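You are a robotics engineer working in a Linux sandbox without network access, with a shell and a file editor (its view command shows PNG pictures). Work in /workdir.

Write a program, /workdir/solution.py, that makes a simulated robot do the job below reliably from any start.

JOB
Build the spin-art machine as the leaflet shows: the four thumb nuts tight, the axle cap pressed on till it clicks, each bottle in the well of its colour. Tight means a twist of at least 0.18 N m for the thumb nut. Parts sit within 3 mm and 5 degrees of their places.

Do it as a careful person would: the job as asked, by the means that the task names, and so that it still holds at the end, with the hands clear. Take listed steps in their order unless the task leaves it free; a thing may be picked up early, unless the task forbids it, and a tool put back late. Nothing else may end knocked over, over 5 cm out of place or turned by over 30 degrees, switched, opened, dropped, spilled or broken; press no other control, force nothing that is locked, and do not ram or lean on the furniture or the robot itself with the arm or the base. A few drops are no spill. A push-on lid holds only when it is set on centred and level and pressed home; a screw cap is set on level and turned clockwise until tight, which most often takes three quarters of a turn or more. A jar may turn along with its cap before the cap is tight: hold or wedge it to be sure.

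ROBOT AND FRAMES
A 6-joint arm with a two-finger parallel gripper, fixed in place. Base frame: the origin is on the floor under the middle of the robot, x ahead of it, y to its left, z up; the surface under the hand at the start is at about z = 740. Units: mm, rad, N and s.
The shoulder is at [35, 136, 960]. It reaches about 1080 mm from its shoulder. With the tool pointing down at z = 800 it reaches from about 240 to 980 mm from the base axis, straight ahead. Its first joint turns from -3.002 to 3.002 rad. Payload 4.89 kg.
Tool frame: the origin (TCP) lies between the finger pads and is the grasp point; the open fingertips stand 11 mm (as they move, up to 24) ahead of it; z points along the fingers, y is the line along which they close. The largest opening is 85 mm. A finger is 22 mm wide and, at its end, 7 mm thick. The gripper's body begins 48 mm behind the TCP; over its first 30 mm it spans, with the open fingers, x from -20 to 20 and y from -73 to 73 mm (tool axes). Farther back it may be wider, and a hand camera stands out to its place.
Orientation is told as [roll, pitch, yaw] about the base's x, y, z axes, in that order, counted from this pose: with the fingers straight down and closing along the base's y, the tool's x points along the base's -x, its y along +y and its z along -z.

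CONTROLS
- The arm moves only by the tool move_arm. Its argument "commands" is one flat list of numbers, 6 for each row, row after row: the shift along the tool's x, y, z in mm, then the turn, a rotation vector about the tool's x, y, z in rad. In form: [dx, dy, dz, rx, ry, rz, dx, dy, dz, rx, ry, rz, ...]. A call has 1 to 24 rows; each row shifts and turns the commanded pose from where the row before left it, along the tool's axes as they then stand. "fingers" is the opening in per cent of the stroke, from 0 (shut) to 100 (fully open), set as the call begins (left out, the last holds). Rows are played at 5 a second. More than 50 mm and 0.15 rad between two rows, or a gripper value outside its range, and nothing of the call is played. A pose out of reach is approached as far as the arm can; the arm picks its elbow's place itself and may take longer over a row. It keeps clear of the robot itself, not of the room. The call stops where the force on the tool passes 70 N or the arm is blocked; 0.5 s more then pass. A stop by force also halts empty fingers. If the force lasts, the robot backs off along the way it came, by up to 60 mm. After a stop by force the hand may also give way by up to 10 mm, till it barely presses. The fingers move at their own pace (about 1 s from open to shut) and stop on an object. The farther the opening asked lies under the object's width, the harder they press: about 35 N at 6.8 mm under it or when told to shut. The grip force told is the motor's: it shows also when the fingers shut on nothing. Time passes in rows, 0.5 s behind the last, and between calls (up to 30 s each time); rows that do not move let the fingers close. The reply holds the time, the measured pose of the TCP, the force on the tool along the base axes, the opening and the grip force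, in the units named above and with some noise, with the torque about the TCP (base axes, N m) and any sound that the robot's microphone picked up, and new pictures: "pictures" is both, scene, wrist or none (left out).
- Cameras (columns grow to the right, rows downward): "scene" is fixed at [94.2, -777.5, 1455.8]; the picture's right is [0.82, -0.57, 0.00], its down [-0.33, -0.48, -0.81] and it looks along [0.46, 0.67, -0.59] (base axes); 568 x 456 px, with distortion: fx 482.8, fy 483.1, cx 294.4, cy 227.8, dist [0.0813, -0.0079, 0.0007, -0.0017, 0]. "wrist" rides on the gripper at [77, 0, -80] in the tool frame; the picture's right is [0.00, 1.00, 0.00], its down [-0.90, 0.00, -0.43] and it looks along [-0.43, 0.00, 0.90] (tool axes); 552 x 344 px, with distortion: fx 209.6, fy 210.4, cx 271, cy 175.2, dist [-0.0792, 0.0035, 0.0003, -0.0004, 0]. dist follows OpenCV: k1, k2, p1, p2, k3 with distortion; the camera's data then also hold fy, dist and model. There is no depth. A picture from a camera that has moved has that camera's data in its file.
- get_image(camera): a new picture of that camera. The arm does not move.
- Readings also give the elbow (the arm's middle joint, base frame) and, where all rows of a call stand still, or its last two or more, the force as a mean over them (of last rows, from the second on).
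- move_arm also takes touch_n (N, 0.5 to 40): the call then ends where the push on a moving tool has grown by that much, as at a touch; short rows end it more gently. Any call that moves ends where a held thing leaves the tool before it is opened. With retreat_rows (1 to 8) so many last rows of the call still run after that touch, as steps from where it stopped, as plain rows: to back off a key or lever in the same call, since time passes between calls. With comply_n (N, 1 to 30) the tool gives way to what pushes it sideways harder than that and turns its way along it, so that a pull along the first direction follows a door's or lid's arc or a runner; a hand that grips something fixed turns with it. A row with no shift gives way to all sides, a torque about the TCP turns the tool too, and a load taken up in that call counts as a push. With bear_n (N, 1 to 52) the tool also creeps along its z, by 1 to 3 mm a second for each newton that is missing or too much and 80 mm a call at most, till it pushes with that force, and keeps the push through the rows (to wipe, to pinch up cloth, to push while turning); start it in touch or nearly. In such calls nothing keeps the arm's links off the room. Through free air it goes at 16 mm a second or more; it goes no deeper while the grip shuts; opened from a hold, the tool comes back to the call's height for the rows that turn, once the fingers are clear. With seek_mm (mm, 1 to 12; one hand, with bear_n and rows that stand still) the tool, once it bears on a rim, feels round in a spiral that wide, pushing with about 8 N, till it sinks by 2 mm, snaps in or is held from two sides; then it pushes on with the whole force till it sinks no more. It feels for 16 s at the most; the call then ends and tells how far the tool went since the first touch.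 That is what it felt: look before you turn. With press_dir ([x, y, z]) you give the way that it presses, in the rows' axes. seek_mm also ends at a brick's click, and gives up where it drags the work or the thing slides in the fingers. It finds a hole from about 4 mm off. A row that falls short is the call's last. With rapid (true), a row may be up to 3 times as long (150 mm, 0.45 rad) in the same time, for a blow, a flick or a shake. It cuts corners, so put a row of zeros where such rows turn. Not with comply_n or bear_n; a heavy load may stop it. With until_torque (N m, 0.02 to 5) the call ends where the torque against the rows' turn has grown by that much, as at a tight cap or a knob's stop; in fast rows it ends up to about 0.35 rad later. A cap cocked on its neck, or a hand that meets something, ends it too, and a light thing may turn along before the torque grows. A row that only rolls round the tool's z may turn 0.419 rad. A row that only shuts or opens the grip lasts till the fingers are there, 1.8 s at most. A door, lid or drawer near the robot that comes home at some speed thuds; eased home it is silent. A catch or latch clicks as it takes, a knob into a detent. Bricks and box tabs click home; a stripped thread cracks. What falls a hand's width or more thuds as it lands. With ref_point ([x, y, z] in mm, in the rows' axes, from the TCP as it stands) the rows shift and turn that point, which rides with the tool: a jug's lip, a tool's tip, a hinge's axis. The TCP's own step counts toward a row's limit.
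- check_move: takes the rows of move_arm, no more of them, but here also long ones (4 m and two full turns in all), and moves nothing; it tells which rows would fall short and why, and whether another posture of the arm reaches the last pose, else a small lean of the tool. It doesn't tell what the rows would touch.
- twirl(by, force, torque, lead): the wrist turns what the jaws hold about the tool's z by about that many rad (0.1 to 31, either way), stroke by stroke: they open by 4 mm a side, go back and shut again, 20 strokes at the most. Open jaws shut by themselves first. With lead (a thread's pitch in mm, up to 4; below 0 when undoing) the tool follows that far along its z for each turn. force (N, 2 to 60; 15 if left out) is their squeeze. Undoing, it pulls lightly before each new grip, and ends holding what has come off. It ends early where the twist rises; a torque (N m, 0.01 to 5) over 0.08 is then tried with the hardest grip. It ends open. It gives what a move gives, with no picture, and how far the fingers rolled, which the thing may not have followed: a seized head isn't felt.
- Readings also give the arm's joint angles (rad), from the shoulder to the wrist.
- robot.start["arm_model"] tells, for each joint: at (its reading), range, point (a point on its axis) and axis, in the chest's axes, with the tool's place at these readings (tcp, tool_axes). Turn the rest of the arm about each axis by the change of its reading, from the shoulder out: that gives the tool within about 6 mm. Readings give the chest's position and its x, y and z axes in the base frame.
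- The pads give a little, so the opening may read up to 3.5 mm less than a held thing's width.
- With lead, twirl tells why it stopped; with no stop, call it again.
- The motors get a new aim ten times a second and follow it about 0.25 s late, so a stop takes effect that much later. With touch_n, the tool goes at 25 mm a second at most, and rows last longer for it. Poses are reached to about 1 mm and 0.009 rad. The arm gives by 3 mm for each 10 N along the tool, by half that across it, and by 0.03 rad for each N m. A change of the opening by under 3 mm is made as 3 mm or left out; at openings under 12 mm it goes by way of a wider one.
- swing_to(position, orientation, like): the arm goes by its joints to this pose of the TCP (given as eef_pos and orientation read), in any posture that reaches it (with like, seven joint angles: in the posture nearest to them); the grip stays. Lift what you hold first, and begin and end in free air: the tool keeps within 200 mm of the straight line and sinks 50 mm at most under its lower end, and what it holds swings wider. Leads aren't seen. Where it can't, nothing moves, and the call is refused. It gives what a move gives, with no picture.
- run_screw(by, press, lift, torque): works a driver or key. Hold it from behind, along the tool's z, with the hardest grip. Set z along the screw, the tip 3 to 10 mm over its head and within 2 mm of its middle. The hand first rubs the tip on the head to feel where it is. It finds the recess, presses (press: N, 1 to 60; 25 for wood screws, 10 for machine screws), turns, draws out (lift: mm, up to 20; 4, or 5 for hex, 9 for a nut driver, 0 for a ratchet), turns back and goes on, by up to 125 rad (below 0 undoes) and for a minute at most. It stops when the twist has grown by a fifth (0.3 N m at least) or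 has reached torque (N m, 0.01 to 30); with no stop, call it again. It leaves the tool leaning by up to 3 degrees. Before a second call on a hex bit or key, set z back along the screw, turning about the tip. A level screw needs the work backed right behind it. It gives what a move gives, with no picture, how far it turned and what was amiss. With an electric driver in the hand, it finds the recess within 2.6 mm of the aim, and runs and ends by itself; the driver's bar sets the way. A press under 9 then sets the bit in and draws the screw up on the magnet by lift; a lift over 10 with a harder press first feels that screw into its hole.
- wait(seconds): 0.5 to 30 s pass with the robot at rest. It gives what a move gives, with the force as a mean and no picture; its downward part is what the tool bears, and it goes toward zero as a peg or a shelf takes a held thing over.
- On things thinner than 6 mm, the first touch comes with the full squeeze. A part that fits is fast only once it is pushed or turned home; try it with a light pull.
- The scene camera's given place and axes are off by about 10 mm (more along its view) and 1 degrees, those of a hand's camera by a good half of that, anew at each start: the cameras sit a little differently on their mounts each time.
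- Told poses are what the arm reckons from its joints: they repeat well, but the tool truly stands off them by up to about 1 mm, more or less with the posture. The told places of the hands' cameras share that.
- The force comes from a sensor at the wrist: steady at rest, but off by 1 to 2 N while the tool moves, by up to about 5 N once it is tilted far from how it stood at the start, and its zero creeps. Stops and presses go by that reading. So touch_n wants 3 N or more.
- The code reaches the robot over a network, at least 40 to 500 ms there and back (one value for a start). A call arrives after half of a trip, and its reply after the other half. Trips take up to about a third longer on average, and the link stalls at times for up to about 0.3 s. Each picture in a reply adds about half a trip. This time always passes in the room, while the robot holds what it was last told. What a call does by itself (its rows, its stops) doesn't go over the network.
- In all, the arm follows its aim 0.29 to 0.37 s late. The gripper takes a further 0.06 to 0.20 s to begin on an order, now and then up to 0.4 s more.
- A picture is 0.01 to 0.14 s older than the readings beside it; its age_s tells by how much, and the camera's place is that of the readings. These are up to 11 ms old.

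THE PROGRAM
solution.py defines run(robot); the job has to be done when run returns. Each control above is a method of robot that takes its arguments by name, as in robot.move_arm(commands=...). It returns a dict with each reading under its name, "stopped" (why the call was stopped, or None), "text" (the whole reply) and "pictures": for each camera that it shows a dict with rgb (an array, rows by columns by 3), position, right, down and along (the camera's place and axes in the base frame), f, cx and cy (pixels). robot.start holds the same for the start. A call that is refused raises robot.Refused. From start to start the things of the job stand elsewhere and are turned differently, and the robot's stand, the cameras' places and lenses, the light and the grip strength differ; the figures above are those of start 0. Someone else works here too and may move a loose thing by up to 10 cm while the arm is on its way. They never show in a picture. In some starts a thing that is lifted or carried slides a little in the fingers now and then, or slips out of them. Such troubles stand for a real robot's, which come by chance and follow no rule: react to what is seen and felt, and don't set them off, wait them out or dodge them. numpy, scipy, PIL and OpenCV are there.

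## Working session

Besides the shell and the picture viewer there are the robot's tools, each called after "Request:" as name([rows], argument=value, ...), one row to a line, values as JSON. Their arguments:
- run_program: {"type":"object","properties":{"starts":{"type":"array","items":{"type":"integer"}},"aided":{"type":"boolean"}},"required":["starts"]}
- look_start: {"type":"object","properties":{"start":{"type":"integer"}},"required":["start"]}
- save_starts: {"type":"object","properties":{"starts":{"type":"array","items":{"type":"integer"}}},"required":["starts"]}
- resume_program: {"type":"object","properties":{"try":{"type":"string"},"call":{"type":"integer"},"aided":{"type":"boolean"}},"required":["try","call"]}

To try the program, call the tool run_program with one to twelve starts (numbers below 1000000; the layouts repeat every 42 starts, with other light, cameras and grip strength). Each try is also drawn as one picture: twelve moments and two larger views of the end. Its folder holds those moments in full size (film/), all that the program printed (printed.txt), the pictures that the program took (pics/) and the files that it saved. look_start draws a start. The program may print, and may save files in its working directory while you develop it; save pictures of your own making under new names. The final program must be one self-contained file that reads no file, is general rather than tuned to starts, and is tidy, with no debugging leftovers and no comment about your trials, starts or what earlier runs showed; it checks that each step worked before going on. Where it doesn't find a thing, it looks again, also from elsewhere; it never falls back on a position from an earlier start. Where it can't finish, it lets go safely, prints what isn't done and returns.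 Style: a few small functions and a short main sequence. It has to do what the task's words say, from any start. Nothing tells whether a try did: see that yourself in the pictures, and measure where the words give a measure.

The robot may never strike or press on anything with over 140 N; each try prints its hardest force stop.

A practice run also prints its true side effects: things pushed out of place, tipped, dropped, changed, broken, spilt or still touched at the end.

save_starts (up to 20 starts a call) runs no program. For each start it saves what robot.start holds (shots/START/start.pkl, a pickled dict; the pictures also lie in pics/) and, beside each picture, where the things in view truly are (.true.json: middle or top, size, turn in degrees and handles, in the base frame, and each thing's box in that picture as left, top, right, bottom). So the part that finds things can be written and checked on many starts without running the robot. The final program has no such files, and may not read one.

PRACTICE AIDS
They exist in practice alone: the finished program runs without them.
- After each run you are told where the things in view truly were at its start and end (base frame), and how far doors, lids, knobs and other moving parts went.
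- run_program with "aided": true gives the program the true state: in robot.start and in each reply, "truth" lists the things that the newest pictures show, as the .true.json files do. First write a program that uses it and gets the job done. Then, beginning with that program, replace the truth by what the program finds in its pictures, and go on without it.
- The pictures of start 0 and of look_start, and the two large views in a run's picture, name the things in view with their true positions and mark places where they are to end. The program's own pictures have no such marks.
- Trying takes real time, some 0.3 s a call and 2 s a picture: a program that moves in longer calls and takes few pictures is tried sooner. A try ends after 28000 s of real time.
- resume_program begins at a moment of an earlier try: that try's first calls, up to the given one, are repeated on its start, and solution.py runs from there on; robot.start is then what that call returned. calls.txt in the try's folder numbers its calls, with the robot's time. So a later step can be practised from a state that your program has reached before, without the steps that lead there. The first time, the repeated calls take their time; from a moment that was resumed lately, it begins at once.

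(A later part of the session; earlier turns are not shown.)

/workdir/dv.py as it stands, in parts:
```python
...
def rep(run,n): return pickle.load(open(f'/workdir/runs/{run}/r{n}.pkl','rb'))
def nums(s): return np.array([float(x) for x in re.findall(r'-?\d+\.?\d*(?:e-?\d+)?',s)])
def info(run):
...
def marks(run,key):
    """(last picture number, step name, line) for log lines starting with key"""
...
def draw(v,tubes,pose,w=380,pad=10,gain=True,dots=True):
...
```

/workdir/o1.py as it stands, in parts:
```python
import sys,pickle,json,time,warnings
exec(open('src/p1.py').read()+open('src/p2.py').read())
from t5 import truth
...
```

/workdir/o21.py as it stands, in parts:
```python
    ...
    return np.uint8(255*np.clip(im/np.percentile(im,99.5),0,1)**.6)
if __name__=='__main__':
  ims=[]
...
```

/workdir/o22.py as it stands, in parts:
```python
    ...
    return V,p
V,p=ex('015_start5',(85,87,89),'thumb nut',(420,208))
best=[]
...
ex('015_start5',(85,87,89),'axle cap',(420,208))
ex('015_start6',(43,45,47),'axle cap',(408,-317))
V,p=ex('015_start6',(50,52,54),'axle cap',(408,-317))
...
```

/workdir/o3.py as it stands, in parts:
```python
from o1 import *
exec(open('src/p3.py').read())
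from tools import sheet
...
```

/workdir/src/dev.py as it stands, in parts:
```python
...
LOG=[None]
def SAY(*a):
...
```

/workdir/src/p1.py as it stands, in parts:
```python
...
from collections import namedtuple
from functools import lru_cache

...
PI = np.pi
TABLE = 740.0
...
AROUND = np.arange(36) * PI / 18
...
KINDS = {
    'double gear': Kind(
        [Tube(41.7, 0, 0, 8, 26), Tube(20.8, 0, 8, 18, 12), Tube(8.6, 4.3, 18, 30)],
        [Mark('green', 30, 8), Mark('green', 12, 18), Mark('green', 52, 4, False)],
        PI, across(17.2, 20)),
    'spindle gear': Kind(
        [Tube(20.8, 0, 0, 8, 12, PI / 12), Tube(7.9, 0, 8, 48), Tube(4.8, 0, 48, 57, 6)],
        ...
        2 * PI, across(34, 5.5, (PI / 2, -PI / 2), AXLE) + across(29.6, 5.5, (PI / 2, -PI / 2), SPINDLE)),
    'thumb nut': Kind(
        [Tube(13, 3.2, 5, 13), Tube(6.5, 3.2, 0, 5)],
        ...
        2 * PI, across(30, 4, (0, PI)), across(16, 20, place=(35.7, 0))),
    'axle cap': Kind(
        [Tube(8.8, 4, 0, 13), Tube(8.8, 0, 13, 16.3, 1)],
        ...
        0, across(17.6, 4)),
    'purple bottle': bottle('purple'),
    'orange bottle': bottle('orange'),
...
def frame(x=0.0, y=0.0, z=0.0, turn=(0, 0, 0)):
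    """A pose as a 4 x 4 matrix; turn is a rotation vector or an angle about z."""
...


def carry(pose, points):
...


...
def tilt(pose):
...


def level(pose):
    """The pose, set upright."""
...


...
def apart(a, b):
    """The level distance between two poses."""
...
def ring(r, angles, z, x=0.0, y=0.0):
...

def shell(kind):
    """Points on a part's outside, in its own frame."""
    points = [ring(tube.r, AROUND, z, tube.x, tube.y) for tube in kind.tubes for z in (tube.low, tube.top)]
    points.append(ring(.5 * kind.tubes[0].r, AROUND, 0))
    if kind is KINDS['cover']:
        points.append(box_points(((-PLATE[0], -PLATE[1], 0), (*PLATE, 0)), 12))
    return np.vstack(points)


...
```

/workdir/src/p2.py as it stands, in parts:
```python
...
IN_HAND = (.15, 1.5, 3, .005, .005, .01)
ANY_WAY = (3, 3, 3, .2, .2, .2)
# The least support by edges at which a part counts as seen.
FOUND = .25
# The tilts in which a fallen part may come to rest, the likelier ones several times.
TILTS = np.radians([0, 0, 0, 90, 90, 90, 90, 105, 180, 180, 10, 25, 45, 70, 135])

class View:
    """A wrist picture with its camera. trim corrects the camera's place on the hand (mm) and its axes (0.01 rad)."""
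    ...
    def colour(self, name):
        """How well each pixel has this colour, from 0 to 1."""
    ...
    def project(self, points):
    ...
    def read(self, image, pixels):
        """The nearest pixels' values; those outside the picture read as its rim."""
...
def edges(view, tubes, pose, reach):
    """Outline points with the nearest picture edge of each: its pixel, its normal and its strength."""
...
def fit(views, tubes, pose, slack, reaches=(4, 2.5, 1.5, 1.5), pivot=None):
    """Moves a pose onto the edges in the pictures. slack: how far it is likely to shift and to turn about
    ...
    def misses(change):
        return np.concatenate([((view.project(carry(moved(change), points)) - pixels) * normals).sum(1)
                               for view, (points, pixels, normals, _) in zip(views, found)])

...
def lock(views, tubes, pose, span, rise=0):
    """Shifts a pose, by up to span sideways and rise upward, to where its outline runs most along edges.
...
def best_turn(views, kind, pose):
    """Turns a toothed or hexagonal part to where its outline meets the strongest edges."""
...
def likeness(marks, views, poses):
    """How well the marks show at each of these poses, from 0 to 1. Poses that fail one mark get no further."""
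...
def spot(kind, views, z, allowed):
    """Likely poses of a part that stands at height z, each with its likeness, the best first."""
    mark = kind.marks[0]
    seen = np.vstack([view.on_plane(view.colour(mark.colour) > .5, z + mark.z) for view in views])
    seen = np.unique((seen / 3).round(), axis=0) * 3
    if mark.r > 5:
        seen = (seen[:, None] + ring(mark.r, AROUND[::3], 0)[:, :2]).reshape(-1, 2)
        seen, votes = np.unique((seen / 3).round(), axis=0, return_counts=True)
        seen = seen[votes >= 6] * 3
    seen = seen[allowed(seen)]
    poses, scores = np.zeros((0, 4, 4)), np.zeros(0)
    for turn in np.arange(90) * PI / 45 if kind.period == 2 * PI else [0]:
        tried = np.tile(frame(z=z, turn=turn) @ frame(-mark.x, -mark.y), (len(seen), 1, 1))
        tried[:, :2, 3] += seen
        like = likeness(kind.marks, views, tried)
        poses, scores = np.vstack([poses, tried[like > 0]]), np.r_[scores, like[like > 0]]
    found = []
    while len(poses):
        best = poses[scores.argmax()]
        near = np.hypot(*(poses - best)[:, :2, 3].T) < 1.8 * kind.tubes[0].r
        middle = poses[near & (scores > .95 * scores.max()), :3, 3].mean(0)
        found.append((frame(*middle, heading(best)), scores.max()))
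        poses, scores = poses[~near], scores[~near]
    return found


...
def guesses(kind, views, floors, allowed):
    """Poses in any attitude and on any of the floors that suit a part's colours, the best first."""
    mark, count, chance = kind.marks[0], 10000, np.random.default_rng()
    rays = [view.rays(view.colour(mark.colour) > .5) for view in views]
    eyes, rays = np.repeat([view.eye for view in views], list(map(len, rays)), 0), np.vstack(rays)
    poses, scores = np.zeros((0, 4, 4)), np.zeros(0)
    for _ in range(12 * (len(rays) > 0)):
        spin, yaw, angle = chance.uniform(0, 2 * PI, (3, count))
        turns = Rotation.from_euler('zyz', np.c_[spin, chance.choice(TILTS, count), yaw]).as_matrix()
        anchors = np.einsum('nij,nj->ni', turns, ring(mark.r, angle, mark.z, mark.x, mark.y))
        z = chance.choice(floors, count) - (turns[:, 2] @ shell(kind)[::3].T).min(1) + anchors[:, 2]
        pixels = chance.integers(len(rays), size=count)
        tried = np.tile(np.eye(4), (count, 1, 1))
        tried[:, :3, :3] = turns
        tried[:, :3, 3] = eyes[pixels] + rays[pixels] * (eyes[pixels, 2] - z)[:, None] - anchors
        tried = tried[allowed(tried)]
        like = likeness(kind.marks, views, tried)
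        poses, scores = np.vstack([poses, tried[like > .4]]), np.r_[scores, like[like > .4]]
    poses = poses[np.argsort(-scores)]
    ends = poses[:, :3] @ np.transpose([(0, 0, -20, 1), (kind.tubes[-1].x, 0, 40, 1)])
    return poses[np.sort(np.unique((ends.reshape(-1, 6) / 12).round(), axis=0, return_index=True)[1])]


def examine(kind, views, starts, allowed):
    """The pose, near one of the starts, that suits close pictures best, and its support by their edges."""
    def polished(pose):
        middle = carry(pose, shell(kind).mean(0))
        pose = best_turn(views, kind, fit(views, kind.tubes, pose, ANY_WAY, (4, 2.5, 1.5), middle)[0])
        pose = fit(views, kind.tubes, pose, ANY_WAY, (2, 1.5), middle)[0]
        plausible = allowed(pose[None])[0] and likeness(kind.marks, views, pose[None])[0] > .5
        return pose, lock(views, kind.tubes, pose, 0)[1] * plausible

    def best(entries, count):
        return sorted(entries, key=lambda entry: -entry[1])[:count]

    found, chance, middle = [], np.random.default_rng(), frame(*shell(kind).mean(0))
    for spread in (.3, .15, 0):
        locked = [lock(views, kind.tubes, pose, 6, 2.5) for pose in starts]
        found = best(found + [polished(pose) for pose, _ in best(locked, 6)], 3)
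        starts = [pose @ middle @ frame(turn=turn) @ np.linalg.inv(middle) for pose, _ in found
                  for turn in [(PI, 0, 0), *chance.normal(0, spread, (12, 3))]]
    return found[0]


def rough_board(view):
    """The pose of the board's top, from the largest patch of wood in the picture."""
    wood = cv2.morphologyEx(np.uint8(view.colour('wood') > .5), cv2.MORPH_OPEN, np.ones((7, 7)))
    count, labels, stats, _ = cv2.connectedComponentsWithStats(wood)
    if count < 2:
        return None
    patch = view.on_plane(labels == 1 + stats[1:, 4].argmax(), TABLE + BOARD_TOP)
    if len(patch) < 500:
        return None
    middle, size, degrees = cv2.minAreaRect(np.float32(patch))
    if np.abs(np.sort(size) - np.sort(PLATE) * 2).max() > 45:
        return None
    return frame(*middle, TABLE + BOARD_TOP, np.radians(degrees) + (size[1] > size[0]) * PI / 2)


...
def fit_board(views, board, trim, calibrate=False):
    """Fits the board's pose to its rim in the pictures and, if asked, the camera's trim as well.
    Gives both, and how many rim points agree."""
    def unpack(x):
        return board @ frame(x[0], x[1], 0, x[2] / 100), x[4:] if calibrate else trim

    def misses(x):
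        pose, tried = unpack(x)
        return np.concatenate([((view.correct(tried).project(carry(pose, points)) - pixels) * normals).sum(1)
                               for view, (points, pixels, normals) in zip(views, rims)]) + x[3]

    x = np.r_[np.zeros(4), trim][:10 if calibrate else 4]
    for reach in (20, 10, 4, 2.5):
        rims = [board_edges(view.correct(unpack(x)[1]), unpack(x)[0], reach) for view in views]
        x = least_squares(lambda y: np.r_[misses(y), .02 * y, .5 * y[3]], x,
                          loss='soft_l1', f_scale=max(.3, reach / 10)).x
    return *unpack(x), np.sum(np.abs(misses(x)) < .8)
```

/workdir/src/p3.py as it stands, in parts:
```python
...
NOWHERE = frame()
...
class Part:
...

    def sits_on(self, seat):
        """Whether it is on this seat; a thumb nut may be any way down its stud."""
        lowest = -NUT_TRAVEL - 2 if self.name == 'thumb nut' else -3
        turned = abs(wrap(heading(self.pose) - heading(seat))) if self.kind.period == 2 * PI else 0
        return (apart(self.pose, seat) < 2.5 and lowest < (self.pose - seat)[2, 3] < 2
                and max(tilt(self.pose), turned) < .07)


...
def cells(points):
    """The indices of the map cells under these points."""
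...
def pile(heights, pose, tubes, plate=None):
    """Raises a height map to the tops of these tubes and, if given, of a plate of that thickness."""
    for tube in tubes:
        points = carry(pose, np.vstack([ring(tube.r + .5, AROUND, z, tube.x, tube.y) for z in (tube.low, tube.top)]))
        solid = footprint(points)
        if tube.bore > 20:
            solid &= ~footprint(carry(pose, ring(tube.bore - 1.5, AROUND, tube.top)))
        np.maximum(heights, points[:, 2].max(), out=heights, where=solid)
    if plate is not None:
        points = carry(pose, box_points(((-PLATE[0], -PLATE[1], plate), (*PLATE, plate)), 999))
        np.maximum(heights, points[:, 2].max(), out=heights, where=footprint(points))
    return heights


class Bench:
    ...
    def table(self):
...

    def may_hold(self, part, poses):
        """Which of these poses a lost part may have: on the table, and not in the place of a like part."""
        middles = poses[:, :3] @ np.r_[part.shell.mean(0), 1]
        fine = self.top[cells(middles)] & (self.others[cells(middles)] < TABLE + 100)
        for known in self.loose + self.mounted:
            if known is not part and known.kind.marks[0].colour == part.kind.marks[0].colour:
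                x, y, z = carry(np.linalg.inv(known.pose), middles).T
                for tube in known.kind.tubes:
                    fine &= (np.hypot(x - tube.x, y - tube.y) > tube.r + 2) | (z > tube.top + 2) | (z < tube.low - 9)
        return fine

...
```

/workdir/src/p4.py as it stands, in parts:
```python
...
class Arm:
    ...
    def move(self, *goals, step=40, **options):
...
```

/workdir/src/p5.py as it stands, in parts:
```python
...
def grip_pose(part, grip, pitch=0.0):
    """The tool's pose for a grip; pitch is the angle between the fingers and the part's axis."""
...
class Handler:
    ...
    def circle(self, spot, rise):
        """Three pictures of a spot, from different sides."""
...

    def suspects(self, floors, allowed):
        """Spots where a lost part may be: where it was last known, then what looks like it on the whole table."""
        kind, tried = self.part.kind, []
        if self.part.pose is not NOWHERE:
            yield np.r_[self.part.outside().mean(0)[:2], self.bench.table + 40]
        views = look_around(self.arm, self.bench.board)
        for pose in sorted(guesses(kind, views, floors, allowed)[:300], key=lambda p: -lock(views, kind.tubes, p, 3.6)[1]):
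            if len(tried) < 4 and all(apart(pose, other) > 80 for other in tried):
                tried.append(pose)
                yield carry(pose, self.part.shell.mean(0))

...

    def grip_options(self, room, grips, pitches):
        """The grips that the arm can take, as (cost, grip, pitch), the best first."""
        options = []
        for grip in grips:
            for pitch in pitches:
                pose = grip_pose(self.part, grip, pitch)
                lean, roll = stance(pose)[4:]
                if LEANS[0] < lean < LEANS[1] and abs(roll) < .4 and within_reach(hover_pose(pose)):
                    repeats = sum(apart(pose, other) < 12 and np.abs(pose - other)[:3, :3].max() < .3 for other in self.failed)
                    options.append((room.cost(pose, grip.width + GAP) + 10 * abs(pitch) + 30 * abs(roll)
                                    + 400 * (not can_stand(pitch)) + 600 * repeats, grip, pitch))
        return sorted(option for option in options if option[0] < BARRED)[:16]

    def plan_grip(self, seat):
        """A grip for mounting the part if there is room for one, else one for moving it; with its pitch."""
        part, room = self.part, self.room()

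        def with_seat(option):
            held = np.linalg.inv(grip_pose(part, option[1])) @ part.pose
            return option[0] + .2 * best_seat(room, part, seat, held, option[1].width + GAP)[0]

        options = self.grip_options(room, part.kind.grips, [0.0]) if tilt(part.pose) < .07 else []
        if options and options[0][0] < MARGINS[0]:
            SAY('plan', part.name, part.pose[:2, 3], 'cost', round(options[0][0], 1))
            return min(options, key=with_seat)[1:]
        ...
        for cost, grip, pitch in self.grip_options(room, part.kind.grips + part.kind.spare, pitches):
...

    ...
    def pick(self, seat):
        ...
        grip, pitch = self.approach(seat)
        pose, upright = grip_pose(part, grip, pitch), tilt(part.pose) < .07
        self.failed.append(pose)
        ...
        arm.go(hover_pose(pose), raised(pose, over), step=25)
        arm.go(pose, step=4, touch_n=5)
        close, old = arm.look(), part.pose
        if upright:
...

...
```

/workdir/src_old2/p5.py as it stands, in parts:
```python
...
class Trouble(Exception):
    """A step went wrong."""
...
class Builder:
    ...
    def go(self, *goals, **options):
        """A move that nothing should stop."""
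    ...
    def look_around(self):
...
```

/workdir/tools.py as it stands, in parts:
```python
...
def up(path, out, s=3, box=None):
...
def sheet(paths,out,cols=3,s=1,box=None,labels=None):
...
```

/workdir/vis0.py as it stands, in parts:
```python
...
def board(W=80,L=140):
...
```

View /workdir/v/a.png

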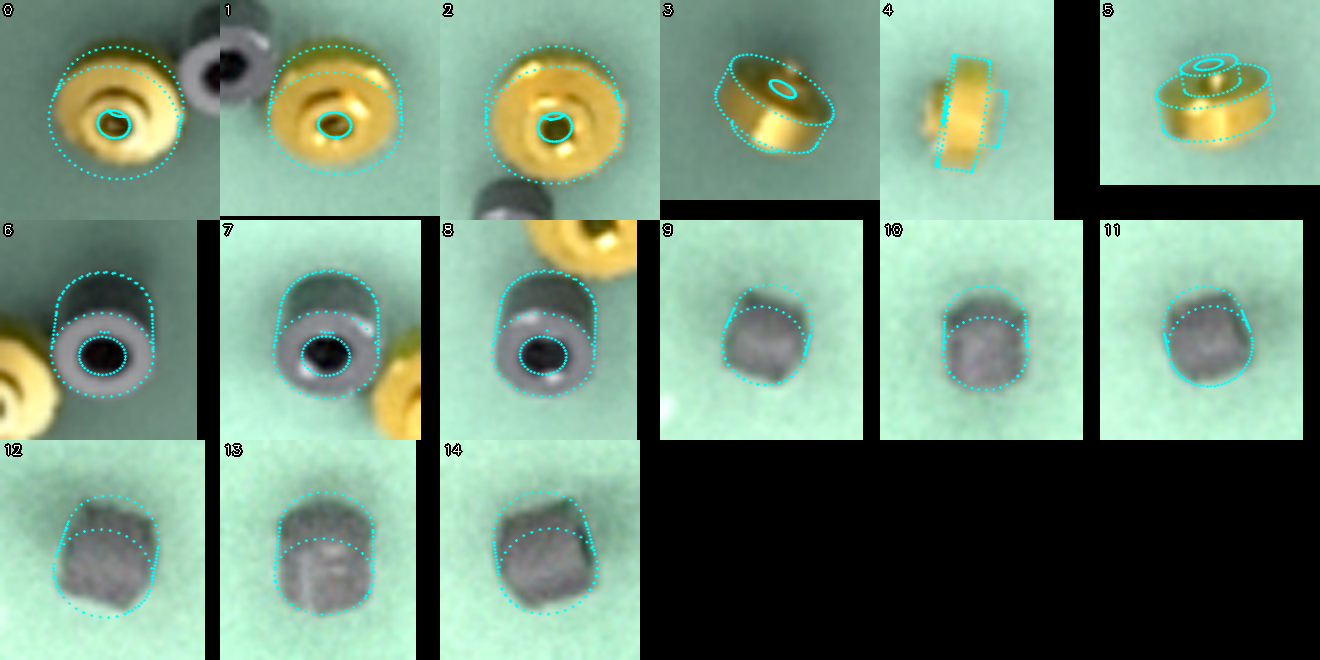

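```bash
cd /workdir; cat > o23.py <<'E'
from dv import *
def near(spot,r=60): return lambda P:np.hypot(*(P[:,:2,3]-spot).T)<r
def scores(V,k,p):
    e=[edges(v,k.tubes,p,1) for v in V];st=np.concatenate([x[3] for x in e])
    off=np.concatenate([((v.project(carry(p,x[0]))-x[1])*x[2]).sum(1) for v,x in zip(V,e)])
    return np.array([lock(V,k.tubes,p,0)[1],np.mean((abs(off)<.8)&(st>.25)),np.mean(np.sqrt(st)*np.exp(-off**2/.5)),np.mean(np.minimum(st,1.5)*np.exp(-off**2/.5)),np.sum(np.minimum(st,1.5)*np.exp(-off**2/.5))/100])
def tryall(run,ns,name,mid):
    b,trim=info(run);V=[View(rep(run,n),trim) for n in ns];k=KINDS[name];S=shell(k);out=[]
    for t,yaws in [(0,[0]),(180,[0]),(90,range(0,360,30)),(45,range(0,360,60))]:
      for y in yaws:
        p=frame(turn=np.radians(y))@frame(turn=(0,np.radians(t),0));P=carry(p,S);p[:3,3]=np.r_[mid-(P.max(0)+P.min(0))[:2]/2,b[2,3]-28-P[:,2].min()]
        p=lock(V,k.tubes,p,4.8)[0];m=carry(p,S.mean(0))
        p=fit(V,k.tubes,p,ANY_WAY,(4,2.5,1.5,1.5,1.5),m)[0]
        out.append((scores(V,k,p),round(np.degrees(tilt(p))),round(np.degrees(np.arctan2(p[1,2],p[0,2]))),carry(p,S)[:,2].min().round(1),p))
    print(name,ns);seen=[]
    for o in sorted(out,key=lambda o:-o[0][3]):
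        if all(o[4][:3,2]@q[:3,2]<.97 for q in seen) and len(seen)<5: seen.append(o[4]);print('  ',o[:4])
    for v in V: ims.append(draw(v,k.tubes,seen[0],220))
ims=[]
if __name__=='__main__':
  tryall('015_start5',(85,87,89),'thumb nut',np.array([416,232]))
  tryall('015_start5',(45,47,49),'thumb nut',np.array([426,216]))
  tryall('015_start5',(85,87,89),'axle cap',np.array([405,209]))
  tryall('015_start6',(43,45,47),'axle cap',np.array([408,-317]))
  tryall('015_start6',(50,52,54),'axle cap',np.array([408,-317]))
  sheet(ims,'v/a.png',6)
E
python o23.py
```

```text
thumb nut (85, 87, 89)
   (array([0.7 , 0.54, 0.71, 0.62, 3.1 ]), 9, -146, np.float64(738.6))
   (array([0.6 , 0.58, 0.65, 0.6 , 4.04]), 177, -47, np.float64(740.5))
   (array([0.41, 0.44, 0.61, 0.5 , 2.69]), 46, -65, np.float64(739.2))
   (array([0.42, 0.43, 0.55, 0.49, 2.29]), 40, 3, np.float64(740.1))
   (array([0.37, 0.41, 0.51, 0.47, 2.41]), 47, 107, np.float64(739.0))
thumb nut (45, 47, 49)
   (array([0.47, 0.57, 0.5 , 0.52, 2.74]), 91, -89, np.float64(740.1))
   (array([0.39, 0.61, 0.49, 0.5 , 2.38]), 88, 91, np.float64(739.8))
   (array([0.35, 0.46, 0.44, 0.41, 1.99]), 63, 102, np.float64(737.8))
   (array([0.34, 0.45, 0.39, 0.4 , 2.07]), 43, 75, np.float64(741.6))
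   (array([0.27, 0.46, 0.42, 0.38, 1.89]), 45, -177, np.float64(740.1))
axle cap (85, 87, 89)
   (array([0.79, 0.76, 0.82, 0.8 , 3.14]), 179, 7, np.float64(740.1))
   (array([0.74, 0.76, 0.73, 0.77, 1.88]), 2, 157, np.float64(743.0))
   (array([0.53, 0.54, 0.5 , 0.52, 1.28]), 29, 70, np.float64(741.0))
   (array([0.47, 0.52, 0.49, 0.52, 1.75]), 85, -180, np.float64(738.1))
   (array([0.48, 0.48, 0.46, 0.49, 1.03]), 34, -65, np.float64(738.3))
axle cap (43, 45, 47)
   (array([0.62, 0.84, 0.8 , 0.9 , 3.02]), 84, 122, np.float64(740.1))
   (array([0.78, 0.68, 0.69, 0.78, 2.1 ]), 7, -63, np.float64(740.6))
   (array([0.72, 0.66, 0.65, 0.72, 1.8 ]), 23, -122, np.float64(739.4))
   (array([0.7 , 0.63, 0.64, 0.72, 1.83]), 24, -158, np.float64(738.6))
   (array([0.72, 0.57, 0.62, 0.7 , 1.81]), 24, 49, np.float64(738.3))
axle cap (50, 52, 54)
   (array([0.61, 0.73, 0.66, 0.73, 2.46]), 84, 122, np.float64(740.0))
   (array([0.69, 0.58, 0.52, 0.58, 1.43]), 7, -68, np.float64(740.7))
   (array([0.57, 0.54, 0.5 , 0.55, 1.37]), 34, -162, np.float64(737.8))
   (array([0.56, 0.53, 0.5 , 0.54, 1.33]), 41, -133, np.float64(739.6))
   (array([0.53, 0.56, 0.48, 0.53, 1.49]), 98, -59, np.float64(740.0))
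```

View /workdir/v/a.png

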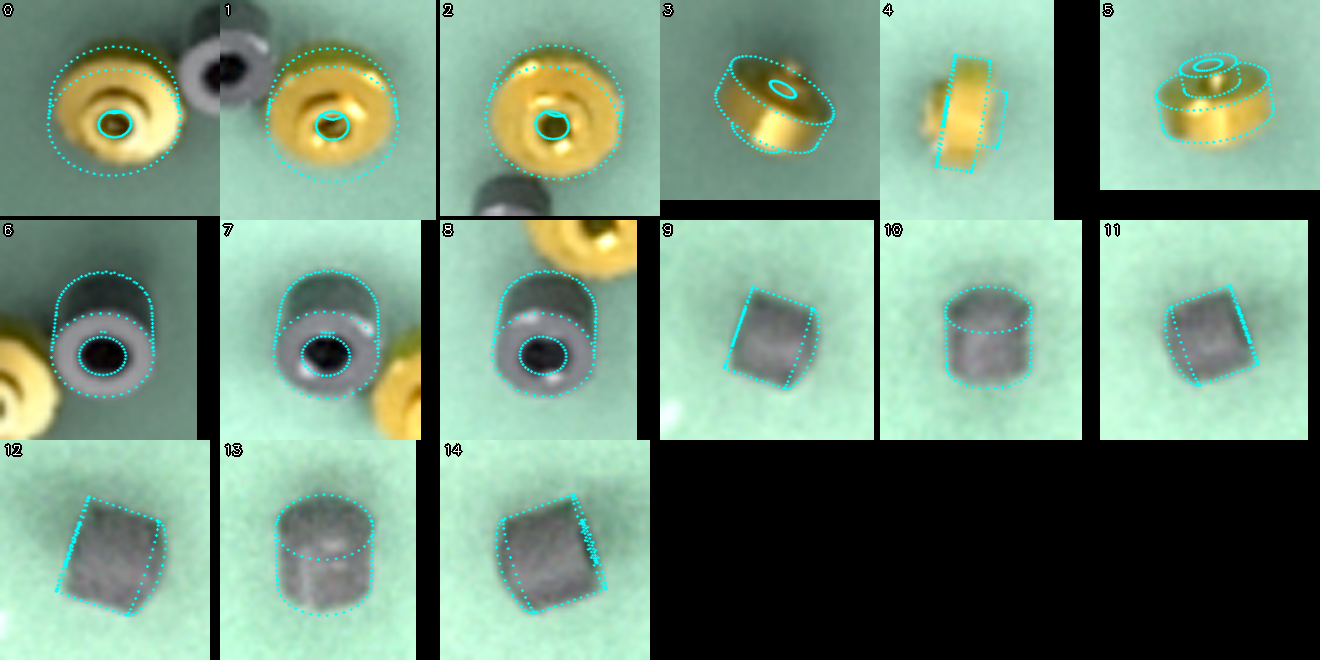

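```bash
cd /workdir; cat > o24.py <<'E'
from dv import *
import o23
def sil(v,k,p):
    m=np.zeros(v.free.shape,np.uint8)
    for t in k.tubes:
        rr=[(t.r,t.low),(t.r*(.5 if t.teeth==1 else 1),t.top)]
        uv=v.project(carry(p,np.vstack([ring(r,AROUND,z,t.x,t.y) for r,z in rr])))
        cv2.fillConvexPoly(m,cv2.convexHull(np.int32((uv*16).round())),255,cv2.LINE_AA,4)
    m=np.float32(m)/255
    w=(cv2.dilate(m,np.ones((13,13)))>.5)&(v.free>0)
    a=m[w]-m[w].mean();c=v.tint[w][:,:2];c=c-c.mean(0);cm=v.colour(k.marks[0].colour)[w];cm=cm-cm.mean()
    return ((a@c)**2).sum()/(a@a)/(c**2).sum(),(a@cm)**2/(a@a)/(cm@cm+1e-6)
old=o23.scores
def scores(V,k,p):
    s=old(V,k,p);r=np.mean([sil(v,k,p) for v in V],0)
    return np.r_[s[:3],s[2]*r[0],r,s[2]*r[1]]
o23.scores=scores
t=o23.tryall
t('015_start5',(85,87,89),'thumb nut',np.array([416,232]))
t('015_start5',(45,47,49),'thumb nut',np.array([426,216]))
t('015_start5',(85,87,89),'axle cap',np.array([405,209]))
t('015_start6',(43,45,47),'axle cap',np.array([408,-317]))
t('015_start6',(50,52,54),'axle cap',np.array([408,-317]))
sheet(o23.ims,'v/a.png',6)
E
python o24.py
```

```text
thumb nut (85, 87, 89)
   (array([0.6 , 0.58, 0.65, 0.48, 0.74, 0.6 , 0.39]), 177, -47, np.float64(740.5))
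   (array([0.7 , 0.54, 0.71, 0.47, 0.67, 0.56, 0.4 ]), 9, -146, np.float64(738.6))
   (array([0.41, 0.44, 0.61, 0.28, 0.46, 0.48, 0.29]), 46, -65, np.float64(739.2))
   (array([0.46, 0.4 , 0.51, 0.27, 0.53, 0.56, 0.28]), 43, -179, np.float64(738.8))
   (array([0.42, 0.43, 0.55, 0.26, 0.47, 0.5 , 0.27]), 40, 3, np.float64(740.1))
thumb nut (45, 47, 49)
   (array([0.39, 0.61, 0.49, 0.37, 0.76, 0.53, 0.26]), 88, 91, np.float64(739.8))
   (array([0.47, 0.57, 0.5 , 0.34, 0.69, 0.48, 0.24]), 91, -89, np.float64(740.1))
   (array([0.23, 0.42, 0.35, 0.24, 0.69, 0.5 , 0.18]), 89, 65, np.float64(740.0))
   (array([0.34, 0.45, 0.39, 0.24, 0.61, 0.41, 0.16]), 43, 75, np.float64(741.6))
   (array([0.25, 0.39, 0.33, 0.23, 0.71, 0.49, 0.16]), 90, 110, np.float64(739.6))
axle cap (85, 87, 89)
   (array([0.79, 0.76, 0.82, 0.17, 0.21, 0.69, 0.57]), 179, 7, np.float64(740.1))
   (array([0.74, 0.76, 0.73, 0.15, 0.21, 0.7 , 0.51]), 2, 157, np.float64(743.0))
   (array([0.53, 0.54, 0.5 , 0.13, 0.27, 0.6 , 0.3 ]), 29, 70, np.float64(741.0))
   (array([0.41, 0.47, 0.43, 0.09, 0.2 , 0.66, 0.28]), 85, -84, np.float64(740.9))
   (array([0.48, 0.48, 0.46, 0.08, 0.19, 0.66, 0.3 ]), 34, -65, np.float64(738.3))
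axle cap (43, 45, 47)
   (array([0.62, 0.84, 0.8 , 0.58, 0.72, 0.83, 0.66]), 84, 122, np.float64(740.1))
   (array([0.78, 0.68, 0.69, 0.46, 0.67, 0.75, 0.51]), 7, -63, np.float64(740.6))
   (array([0.72, 0.66, 0.65, 0.44, 0.68, 0.75, 0.48]), 23, -122, np.float64(739.4))
   (array([0.7 , 0.63, 0.64, 0.43, 0.67, 0.75, 0.48]), 24, -158, np.float64(738.6))
   (array([0.72, 0.57, 0.62, 0.41, 0.66, 0.74, 0.46]), 24, 49, np.float64(738.3))
axle cap (50, 52, 54)
   (array([0.61, 0.73, 0.66, 0.48, 0.73, 0.84, 0.55]), 84, 122, np.float64(740.0))
   (array([0.56, 0.53, 0.5 , 0.34, 0.69, 0.76, 0.38]), 41, -133, np.float64(739.6))
   (array([0.69, 0.58, 0.52, 0.34, 0.65, 0.73, 0.38]), 7, -68, np.float64(740.7))
   (array([0.53, 0.56, 0.48, 0.34, 0.7 , 0.81, 0.39]), 98, -59, np.float64(740.0))
   (array([0.53, 0.54, 0.48, 0.34, 0.7 , 0.77, 0.37]), 36, 6, np.float64(740.0))
```

```bash
cd /workdir; python - <<'E'
p=open('src/p2.py').read()
old=p[p.index("def examine(kind"):p.index("def rough_board")]
new='''def merit(view, tubes, pose):
    """How closely an outline lies on strong edges and parts two hues. It tells a part's attitudes apart."""
    points, pixels, normals, strength = edges(view, tubes, pose, 1)
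    if len(points) < 10:
        return 0.0
    misses = ((view.project(carry(pose, points)) - pixels) * normals).sum(1)
    inside = np.zeros_like(view.free)
    for tube in tubes:
        corners = np.int32(view.project(carry(pose, rims(tube))) * 16)
        cv2.fillConvexPoly(inside, cv2.convexHull(corners), 255, cv2.LINE_AA, 4)
    near = (cv2.dilate(inside, np.ones((13, 13))) > 127) & (view.free > 0)
    shape, hues = (values - values.mean(0) for values in (inside[near], view.tint[near][:, :2]))
    explained = ((shape @ hues) ** 2).sum() / ((shape @ shape) * (hues ** 2).sum() + 1e-6)
    return np.mean(np.sqrt(strength) * np.exp(-2 * misses ** 2)) / (1.02 - explained)


def examine(kind, views, starts, allowed):
    """The pose, near one of the starts, that suits close pictures best, or None."""
    def polished(pose):
        pivot = carry(pose, middle[:3, 3])
        pose = best_turn(views, kind, fit(views, kind.tubes, pose, ANY_WAY, (4, 2.5, 1.5), pivot)[0])
        pose = fit(views, kind.tubes, pose, ANY_WAY, (2, 1.5), pivot)[0]
        plausible = (allowed(pose[None])[0] and likeness(kind.marks, views, pose[None])[0] > .5
                     and lock(views, kind.tubes, pose, 0)[1] > FOUND)
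        return pose, sum(merit(view, kind.tubes, pose) for view in views) if plausible else 0

    def best(entries, count):
        """The best entries that differ from each other."""
        kept = []
        for pose, score in sorted(entries, key=lambda entry: -entry[1]):
            if all(pose[:3, 2] @ other[:3, 2] < .97 or apart(pose, other) > 5 for other, _ in kept):
                kept.append((pose, score))
        return kept[:count]

    found, chance, middle = [], np.random.default_rng(), frame(*shell(kind).mean(0))
    for spread, count in ((.3, 14), (.15, 8), (0, 6)):
        locked = [lock(views, kind.tubes, pose, 6, 2.5) for pose in starts]
        found = best(found + [polished(pose) for pose, _ in best(locked, count)], 3)
        starts = [pose @ middle @ frame(turn=turn) @ np.linalg.inv(middle) for pose, _ in found
                  for turn in [(PI, 0, 0), *chance.normal(0, spread, (12, 3))]]
    SAY('ranked', [(round(np.degrees(tilt(p))), round(float(s), 2)) for p, s in found])
    return found[0][0] if found[0][1] else None


'''
p=p.replace(old,new)
p=p.replace("zip(views, rims)","zip(views, found)").replace("        rims = [board_edges","        found = [board_edges")
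open('src/p2.py','w').write(p)
p=open('src/p1.py').read()
p=p.replace('''def shell(kind):
    """Points on a part's outside, in its own frame."""
    points = [ring(tube.r, AROUND, z, tube.x, tube.y) for tube in kind.tubes for z in (tube.low, tube.top)]
    points.append(ring(.5 * kind.tubes[0].r, AROUND, 0))
''','''def rims(tube):
    """Points round both ends of a tube."""
    ends = (tube.r, tube.low), (tube.r / 2 if tube.teeth == 1 else tube.r, tube.top)
    return np.vstack([ring(r, AROUND, z, tube.x, tube.y) for r, z in ends])


def shell(kind):
    """Points on a part's outside, in its own frame."""
    points = [*map(rims, kind.tubes), ring(.5 * kind.tubes[0].r, AROUND, 0)]
''')
open('src/p1.py','w').write(p)
p=open('src/p3.py').read()
p=p.replace("points = carry(pose, np.vstack([ring(tube.r + .5, AROUND, z, tube.x, tube.y) for z in (tube.low, tube.top)]))","points = carry(pose, rims(tube._replace(r=tube.r + .5)))")
p=p.replace('''    def sits_on(self, seat):''','''    def middle(self):
        return carry(self.pose, self.shell.mean(0))

    def upright(self):
        return tilt(self.pose) < max(.06, 1.3 / self.kind.tubes[0].r) * (.5 if self.name == 'spacer' else 1)

    def sits_on(self, seat):''')
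p=p.replace('''        return (apart(self.pose, seat) < 2.5 and lowest < (self.pose - seat)[2, 3] < 2
                and max(tilt(self.pose), turned) < .07)''','''        return apart(self.pose, seat) < 2.5 and lowest < (self.pose - seat)[2, 3] < 2 and turned < .07 and self.upright()''')
p=p.replace("return tilt(self.pose) < max(.06, 1.3 / self.kind.tubes[0].r) * (.5 if self.name == 'spacer' else 1)","return tilt(self.pose) < max(.07, 2.6 / np.ptp(self.shell, axis=0).max())")
p=p.replace('''    def may_hold(self, part, poses):
        """Which of these poses a lost part may have: on the table, and not in the place of a like part."""
        middles = poses[:, :3] @ np.r_[part.shell.mean(0), 1]
        fine = self.top[cells(middles)] & (self.others[cells(middles)] < TABLE + 100)
''','''    def may_hold(self, part, spot, radius, poses):
        """Which of these poses a lost part may have: near a spot, on the table, and not in a like part's place."""
        middles = poses[:, :3] @ np.r_[part.shell.mean(0), 1]
        fine = self.top[cells(middles)] & (self.others[cells(middles)] < TABLE + 100)
        fine &= np.hypot(*(middles - spot)[:, :2].T) < radius
''')
open('src/p3.py','w').write(p)
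p=open('src/p5.py').read()
old=p[p.index("    def suspects("):p.index("    def grip_options")]
new='''    def suspects(self, floors):
        """Spots where a lost part may be: where it was last known, then what looks like it on the whole table."""
        part, tried = self.part, []
        if part.pose is not NOWHERE:
            yield np.r_[part.middle()[:2], self.bench.table + 40]
        views = look_around(self.arm, self.bench.board)
        poses = guesses(part.kind, views, floors, partial(self.bench.may_hold, part, 0, np.inf))[:300]
        for pose in sorted(poses, key=lambda pose: -lock(views, part.kind.tubes, pose, 3.6)[1]):
            if len(tried) < 4 and all(apart(pose, other) > 80 for other in tried):
                tried.append(pose)
                yield carry(pose, part.shell.mean(0))

    def find(self, seat):
        """Searches for the part, which may lie anywhere and any way up."""
        part, bench = self.part, self.bench
        floors = np.r_[[bench.table] * 6, bench.table + 4, bench.board[2, 3] + np.array([0, 0, 12, 36, 36]), seat[2, 3]]
        for spot in self.suspects(floors):
            pose = seat
            for rise in (120, 75, 75):
                views, allowed = self.circle(spot, rise), partial(bench.may_hold, part, spot, rise + 20)
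                pose = examine(part.kind, views, [pose, *guesses(part.kind, views, floors, allowed)[:100]], allowed)
                if pose is None:
                    SAY('EXAMINE', spot, rise, 'nothing')
                    break
                SAY('EXAMINE', spot, rise, pose[:3, 3], 'tilt', round(np.degrees(tilt(pose)), 1), 'foot', round(carry(pose, part.shell)[:, 2].min(), 1), round(lock(views, part.kind.tubes, pose, 0)[1], 2))
                before, spot = spot, carry(pose, part.shell.mean(0))
                if rise < 100 and np.linalg.norm(spot - before) < 30:
                    part.pose, part.views = pose, views
                    if part.upright():
                        part.pose = fit(views, part.kind.tubes, level(pose), (3, 3, 3, 0, 0, .05))[0]
                    return
        raise Trouble(f'the {part.name} is not to be found')

'''
p=p.replace(old,new)
p=p.replace("if tilt(part.pose) < .07 else []","if part.upright() else []").replace("grip_pose(part, grip, pitch), tilt(part.pose) < .07","grip_pose(part, grip, pitch), part.upright()")
p=p.replace('''        arm.go(pose, step=4, touch_n=5)
''','''        if arm.move(pose, step=4, touch_n=5) and arm.pose[2, 3] > pose[2, 3] + 3:
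            raise Trouble(f'something is in the way of the fingers')
''').replace("f'something is","'something is")
open('src/p5.py','w').write(p)
p=open('src/p1.py').read().replace("from functools import lru_cache","from functools import lru_cache, partial");open('src/p1.py','w').write(p)
E
cat > o22.py <<'E'
from dv import *
LOG.append(1)
def near(spot,r=60): return lambda P:np.hypot(*(P[:,:2,3]-spot).T)<r
ims=[]
def ex(run,ns,name,spot,r=60,floors=[0],reps=2):
    b,trim=info(run);V=[View(rep(run,n),trim) for n in ns];k=KINDS[name];a=near(np.array(spot),r)
    for _ in range(reps):
        t=time.time();p=examine(k,V,guesses(k,V,b[2,3]-28+np.array(floors),a)[:100],a)
        if p is None: print(name,'none');return
        print(name,p[:3,3],p[:3,2],'foot',carry(p,shell(k))[:,2].min().round(1),round(time.time()-t,1),'s')
    for v in V: ims.append(draw(v,k.tubes,p,220))
    return V,p
if __name__=='__main__':
  ex('015_start5',(85,87,89),'thumb nut',(420,208))
  ex('015_start5',(45,47,49),'thumb nut',(420,208))
  ex('015_start5',(85,87,89),'axle cap',(420,208))
  ex('015_start6',(43,45,47),'axle cap',(408,-317))
  ex('015_start6',(50,52,54),'axle cap',(408,-317))
  for run in ('015_start1','015_start6','015_start5'):
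    for n,name,l in marks(run,'EXAMINE'):
        if '] 75 [' in l and name in('spacer','purple bottle','spindle gear'):
            ex(run,(n-4,n-2,n),name,nums(l)[4:6],95,reps=1)
  sheet(ims,'v/a.png',6)
E
python o22.py
```

```text
    ranked [(178, 6.9), (10, 6.41), (18, 5.69)]
thumb nut [417.04 231.9  754.1 ] [ 0.03 -0.03 -1.  ] foot 740.6 5.1 s
    ranked [(178, 6.87), (10, 6.51), (12, 5.79)]
thumb nut [417.06 231.85 754.19] [ 0.02 -0.02 -1.  ] foot 740.8 4.7 s
    ranked [(83, 6.09), (90, 4.69), (43, 3.25)]
thumb nut [428.87 206.   752.5 ] [-0.03  0.99  0.11] foot 740.2 4.5 s
    ranked [(83, 6.16), (91, 4.64), (44, 3.31)]
thumb nut [428.57 206.1  752.77] [-0.01  0.99  0.12] foot 740.5 4.1 s
    ranked [(179, 3.06), (2, 2.72), (26, 2.07)]
axle cap [404.87 208.75 756.61] [ 0.02  0.01 -1.  ] foot 740.2 4.1 s
    ranked [(179, 3.04), (2, 2.74), (30, 1.79)]
axle cap [404.85 208.74 756.6 ] [ 0.02  0.01 -1.  ] foot 740.2 4.3 s
    ranked [(8, 6.17), (27, 6.05), (19, 5.63)]
axle cap [ 407.85 -316.79  742.01] [ 0.09 -0.1   0.99] foot 740.8 4.0 s
    ranked [(84, 8.05), (8, 6.08), (29, 5.99)]
axle cap [ 412.8  -324.38  748.87] [-0.52  0.85  0.1 ] foot 740.1 3.8 s
    ranked [(41, 4.71), (10, 4.7), (8, 4.65)]
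axle cap [ 411.77 -314.04  745.32] [-0.45 -0.49  0.75] foot 739.5 4.0 s
    ranked [(11, 4.95), (42, 4.76), (8, 4.73)]
axle cap [ 410.34 -319.47  741.36] [-0.1   0.16  0.98] foot 739.7 3.8 s
    ranked [(101, 4.84), (79, 4.8), (88, 4.41)]
spacer [ 878.25 -200.1   751.81] [-0.78 -0.59 -0.19] foot 737.2 4.2 s
    ranked [(91, 4.43), (108, 2.53), (124, 2.0)]
purple bottle [572.48 616.27 756.26] [-0.95  0.3  -0.01] foot 742.1 6.0 s
    ranked [(106, 6.62), (90, 2.15), (135, 0.0)]
spindle gear [ 650.91 -233.83  762.15] [-0.81  0.51 -0.28] foot 740.0 14.8 s
    ranked [(81, 4.5), (93, 4.3), (72, 3.17)]
spacer [479.19 549.42 745.93] [ 0.86 -0.48  0.16] foot 737.3 4.4 s
```

View /workdir/v/a.png

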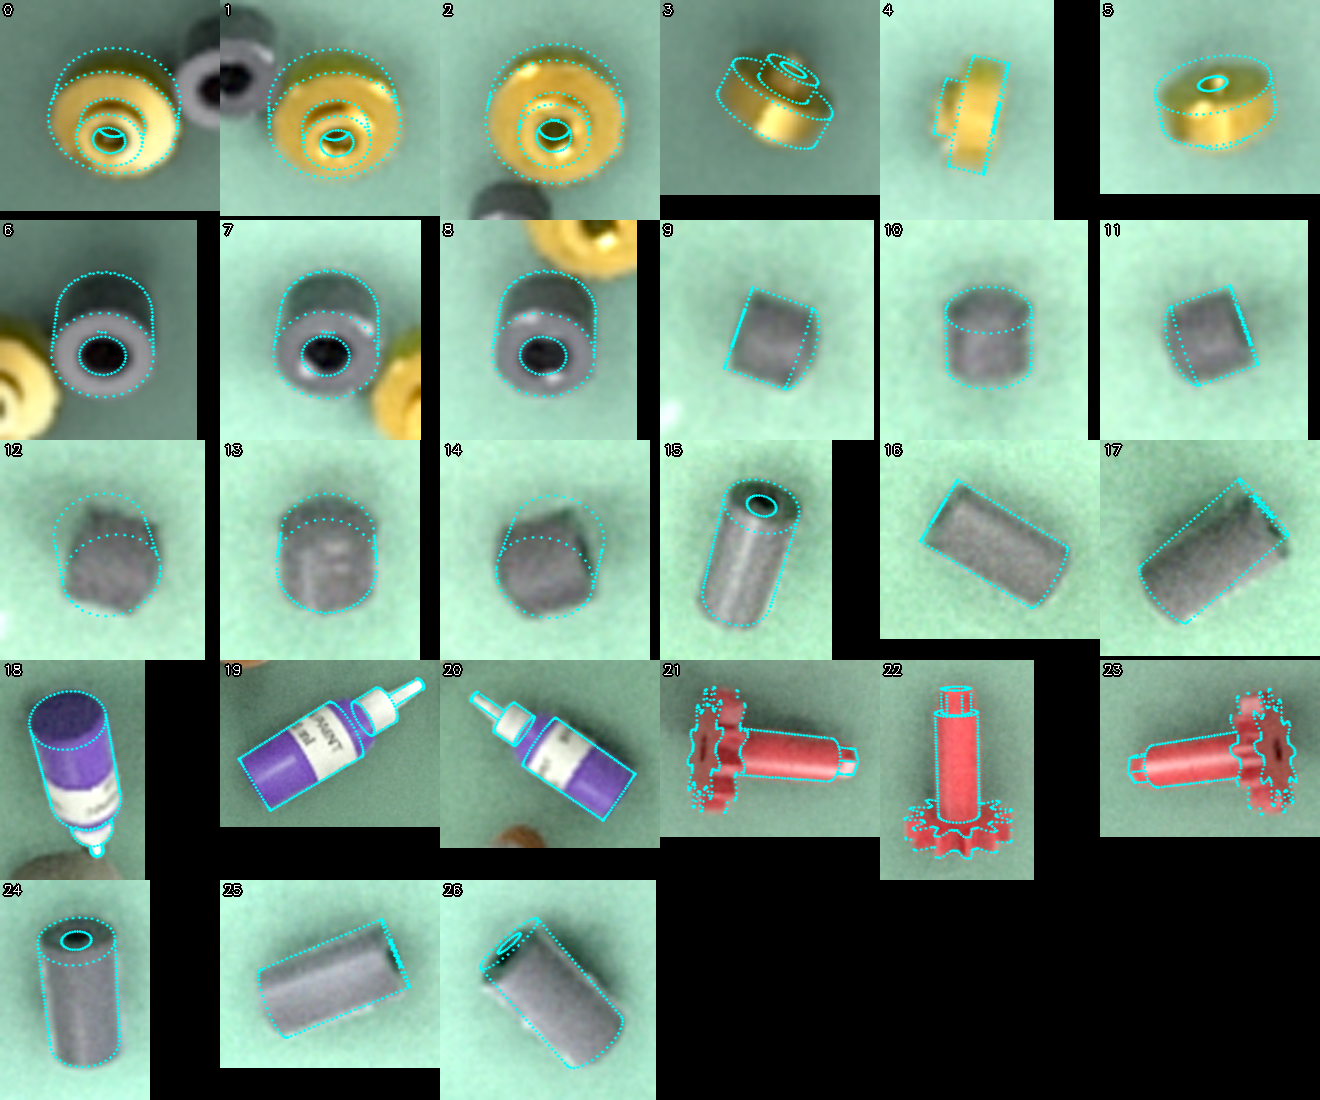

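```bash
cd /workdir; python - <<'E'
p=open('src/p2.py').read()
old=p[p.index("def examine(kind"):p.index("def rough_board")]
new='''def examine(kind, views, starts, allowed):
    """The pose, near one of the starts, that suits close pictures best, or None. Square attitudes go first."""
    def polished(pose, slack):
        pivot = carry(pose, middle[:3, 3])
        pose = best_turn(views, kind, fit(views, kind.tubes, pose, slack, (4, 2.5, 1.5), pivot)[0])
        pose = fit(views, kind.tubes, pose, slack, (2, 1.5), pivot)[0]
        plausible = (allowed(pose[None])[0] and likeness(kind.marks, views, pose[None])[0] > .5
                     and lock(views, kind.tubes, pose, 0)[1] > FOUND)
        square = abs(np.sin(2 * tilt(pose))) < .001
        return pose, sum(merit(view, kind.tubes, pose) for view in views) * (1 + .15 * square) * plausible

    def best(entries, count):
        """The best entries that differ from each other."""
        kept = []
        for pose, score in sorted(entries, key=lambda entry: -entry[1]):
            if all(pose[:3, 2] @ other[:3, 2] < .97 or np.abs(pose - other).max() > 5 for other, _ in kept):
                kept.append((pose, score))
        return kept[:count]

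    def improve(poses, count, slack):
        return [polished(pose, slack) for pose, _ in best([lock(views, kind.tubes, p, 6, 2.5) for p in poses], count)]

    found, chance, middle = [], np.random.default_rng(), frame(*shell(kind).mean(0))
    for angle, weight in TILTS.items():
        alike = [pose for pose in starts if round(np.degrees(tilt(pose))) == angle]
        found += improve(alike[:12 * weight], 2 * weight, RESTING)
    for spread in (.3, .15):
        found = best(found, 3)
        found += [polished(pose @ middle @ frame(turn=(PI, 0, 0)) @ np.linalg.inv(middle), RESTING) for pose, _ in found]
        found += improve([pose @ middle @ frame(turn=turn) @ np.linalg.inv(middle) for pose, _ in best(found, 3)
                          for turn in chance.normal(0, spread, (12, 3))], 6, ANY_WAY)
    SAY('ranked', [(round(np.degrees(tilt(p))), round(float(s), 2)) for p, s in best(found, 3)])
    return next((pose for pose, score in best(found, 1) if score > 0), None)


'''
p=p.replace(old,new)
p=p.replace('''# The tilts in which a fallen part may come to rest, the likelier ones several times.
TILTS = np.radians([0, 0, 0, 90, 90, 90, 90, 105, 180, 180, 10, 25, 45, 70, 135])''','''# The tilts, in degrees, at which a fallen part may come to rest, and how likely they are.
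TILTS = {0: 2, 10: 1, 25: 1, 45: 1, 70: 1, 90: 4, 105: 1, 135: 1, 180: 2}''')
p=p.replace("ANY_WAY = (3,","RESTING = (3, 3, 1, 0, 0, .3)\nANY_WAY = (3,")
p=p.replace("chance.choice(TILTS, count), yaw]","chance.choice(tilts, count), yaw]")
p=p.replace("    poses, scores = np.zeros((0, 4, 4)), np.zeros(0)\n    for _ in range(12 *","    poses, scores, tilts = np.zeros((0, 4, 4)), np.zeros(0), np.radians(np.repeat(*zip(*TILTS.items())))\n    for _ in range(12 *")
open('src/p2.py','w').write(p)
p=open('src/p3.py').read()
p=p.replace("return tilt(self.pose) < max(.07, 2.6 / np.ptp(self.shell, axis=0).max())","return tilt(self.pose) < .06")
open('src/p3.py','w').write(p)
p=open('src/p5.py').read()
p=p.replace('''                    part.pose, part.views = pose, views
                    if part.upright():
                        part.pose = fit(views, part.kind.tubes, level(pose), (3, 3, 3, 0, 0, .05))[0]
''','''                    part.pose, part.views = pose, views
''').replace('''            pose = seat
            for rise in (120''','''            for rise in (120''').replace("[pose, *guesses(part.kind, views, floors, allowed)[:100]]","[seat, *guesses(part.kind, views, floors, allowed)]")
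open('src/p5.py','w').write(p)
E
sed -i 's/,a)\[:100\],a)/,a),a)/' o22.py; python o22.py; grep -n "level(" src/*.py
```

```text
    ranked [(180, 7.65), (0, 6.44), (18, 5.69)]
thumb nut [417.11 231.63 754.44] [ 0.  0. -1.] foot 741.4 6.8 s
    ranked [(180, 7.76), (10, 6.62), (17, 5.65)]
thumb nut [417.1  231.7  754.35] [ 0. -0. -1.] foot 741.4 7.3 s
    ranked [(90, 6.72), (90, 5.41), (90, 4.02)]
thumb nut [427.59 205.44 753.6 ] [0.05 1.   0.  ] foot 740.6 6.6 s
    ranked [(90, 6.59), (90, 5.41), (90, 3.35)]
thumb nut [428.66 205.16 752.44] [0. 1. 0.] foot 739.5 6.6 s
    ranked [(180, 3.47), (0, 3.01), (90, 2.03)]
axle cap [404.94 208.76 756.61] [-0.  0. -1.] foot 740.3 5.6 s
    ranked [(180, 3.48), (0, 3.01), (135, 1.94)]
axle cap [404.94 208.76 756.62] [-0.  0. -1.] foot 740.3 6.0 s
    ranked [(90, 8.46), (0, 6.73), (90, 6.64)]
axle cap [ 412.76 -324.37  749.3 ] [-0.52  0.85  0.  ] foot 740.5 5.7 s
    ranked [(90, 8.5), (0, 6.66), (90, 6.48)]
axle cap [ 412.76 -324.39  749.37] [-0.52  0.85 -0.  ] foot 740.6 5.5 s
    ranked [(90, 7.49), (105, 5.45), (90, 5.3)]
axle cap [ 413.05 -324.11  749.42] [-0.52  0.85  0.  ] foot 740.6 5.6 s
    ranked [(90, 7.42), (105, 5.45), (0, 5.22)]
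axle cap [ 412.91 -324.23  749.35] [-0.5   0.86  0.  ] foot 740.6 5.6 s
    ranked [(90, 5.4), (90, 5.37), (72, 4.02)]
spacer [ 851.78 -217.22  749.83] [0.85 0.53 0.  ] foot 741.0 6.3 s
    ranked [(90, 4.95), (111, 2.61), (105, 2.08)]
purple bottle [572.54 616.34 755.6 ] [-0.96  0.3   0.  ] foot 742.1 8.1 s
    ranked [(105, 6.83), (98, 3.04), (0, 0.0)]
spindle gear [ 650.9  -233.83  761.7 ] [-0.82  0.51 -0.26] foot 739.6 24.0 s
    ranked [(90, 5.3), (90, 5.17), (70, 3.48)]
spacer [507.37 533.95 749.29] [-0.88  0.48  0.  ] foot 740.5 6.3 s
src/p1.py:161:def level(pose):
```

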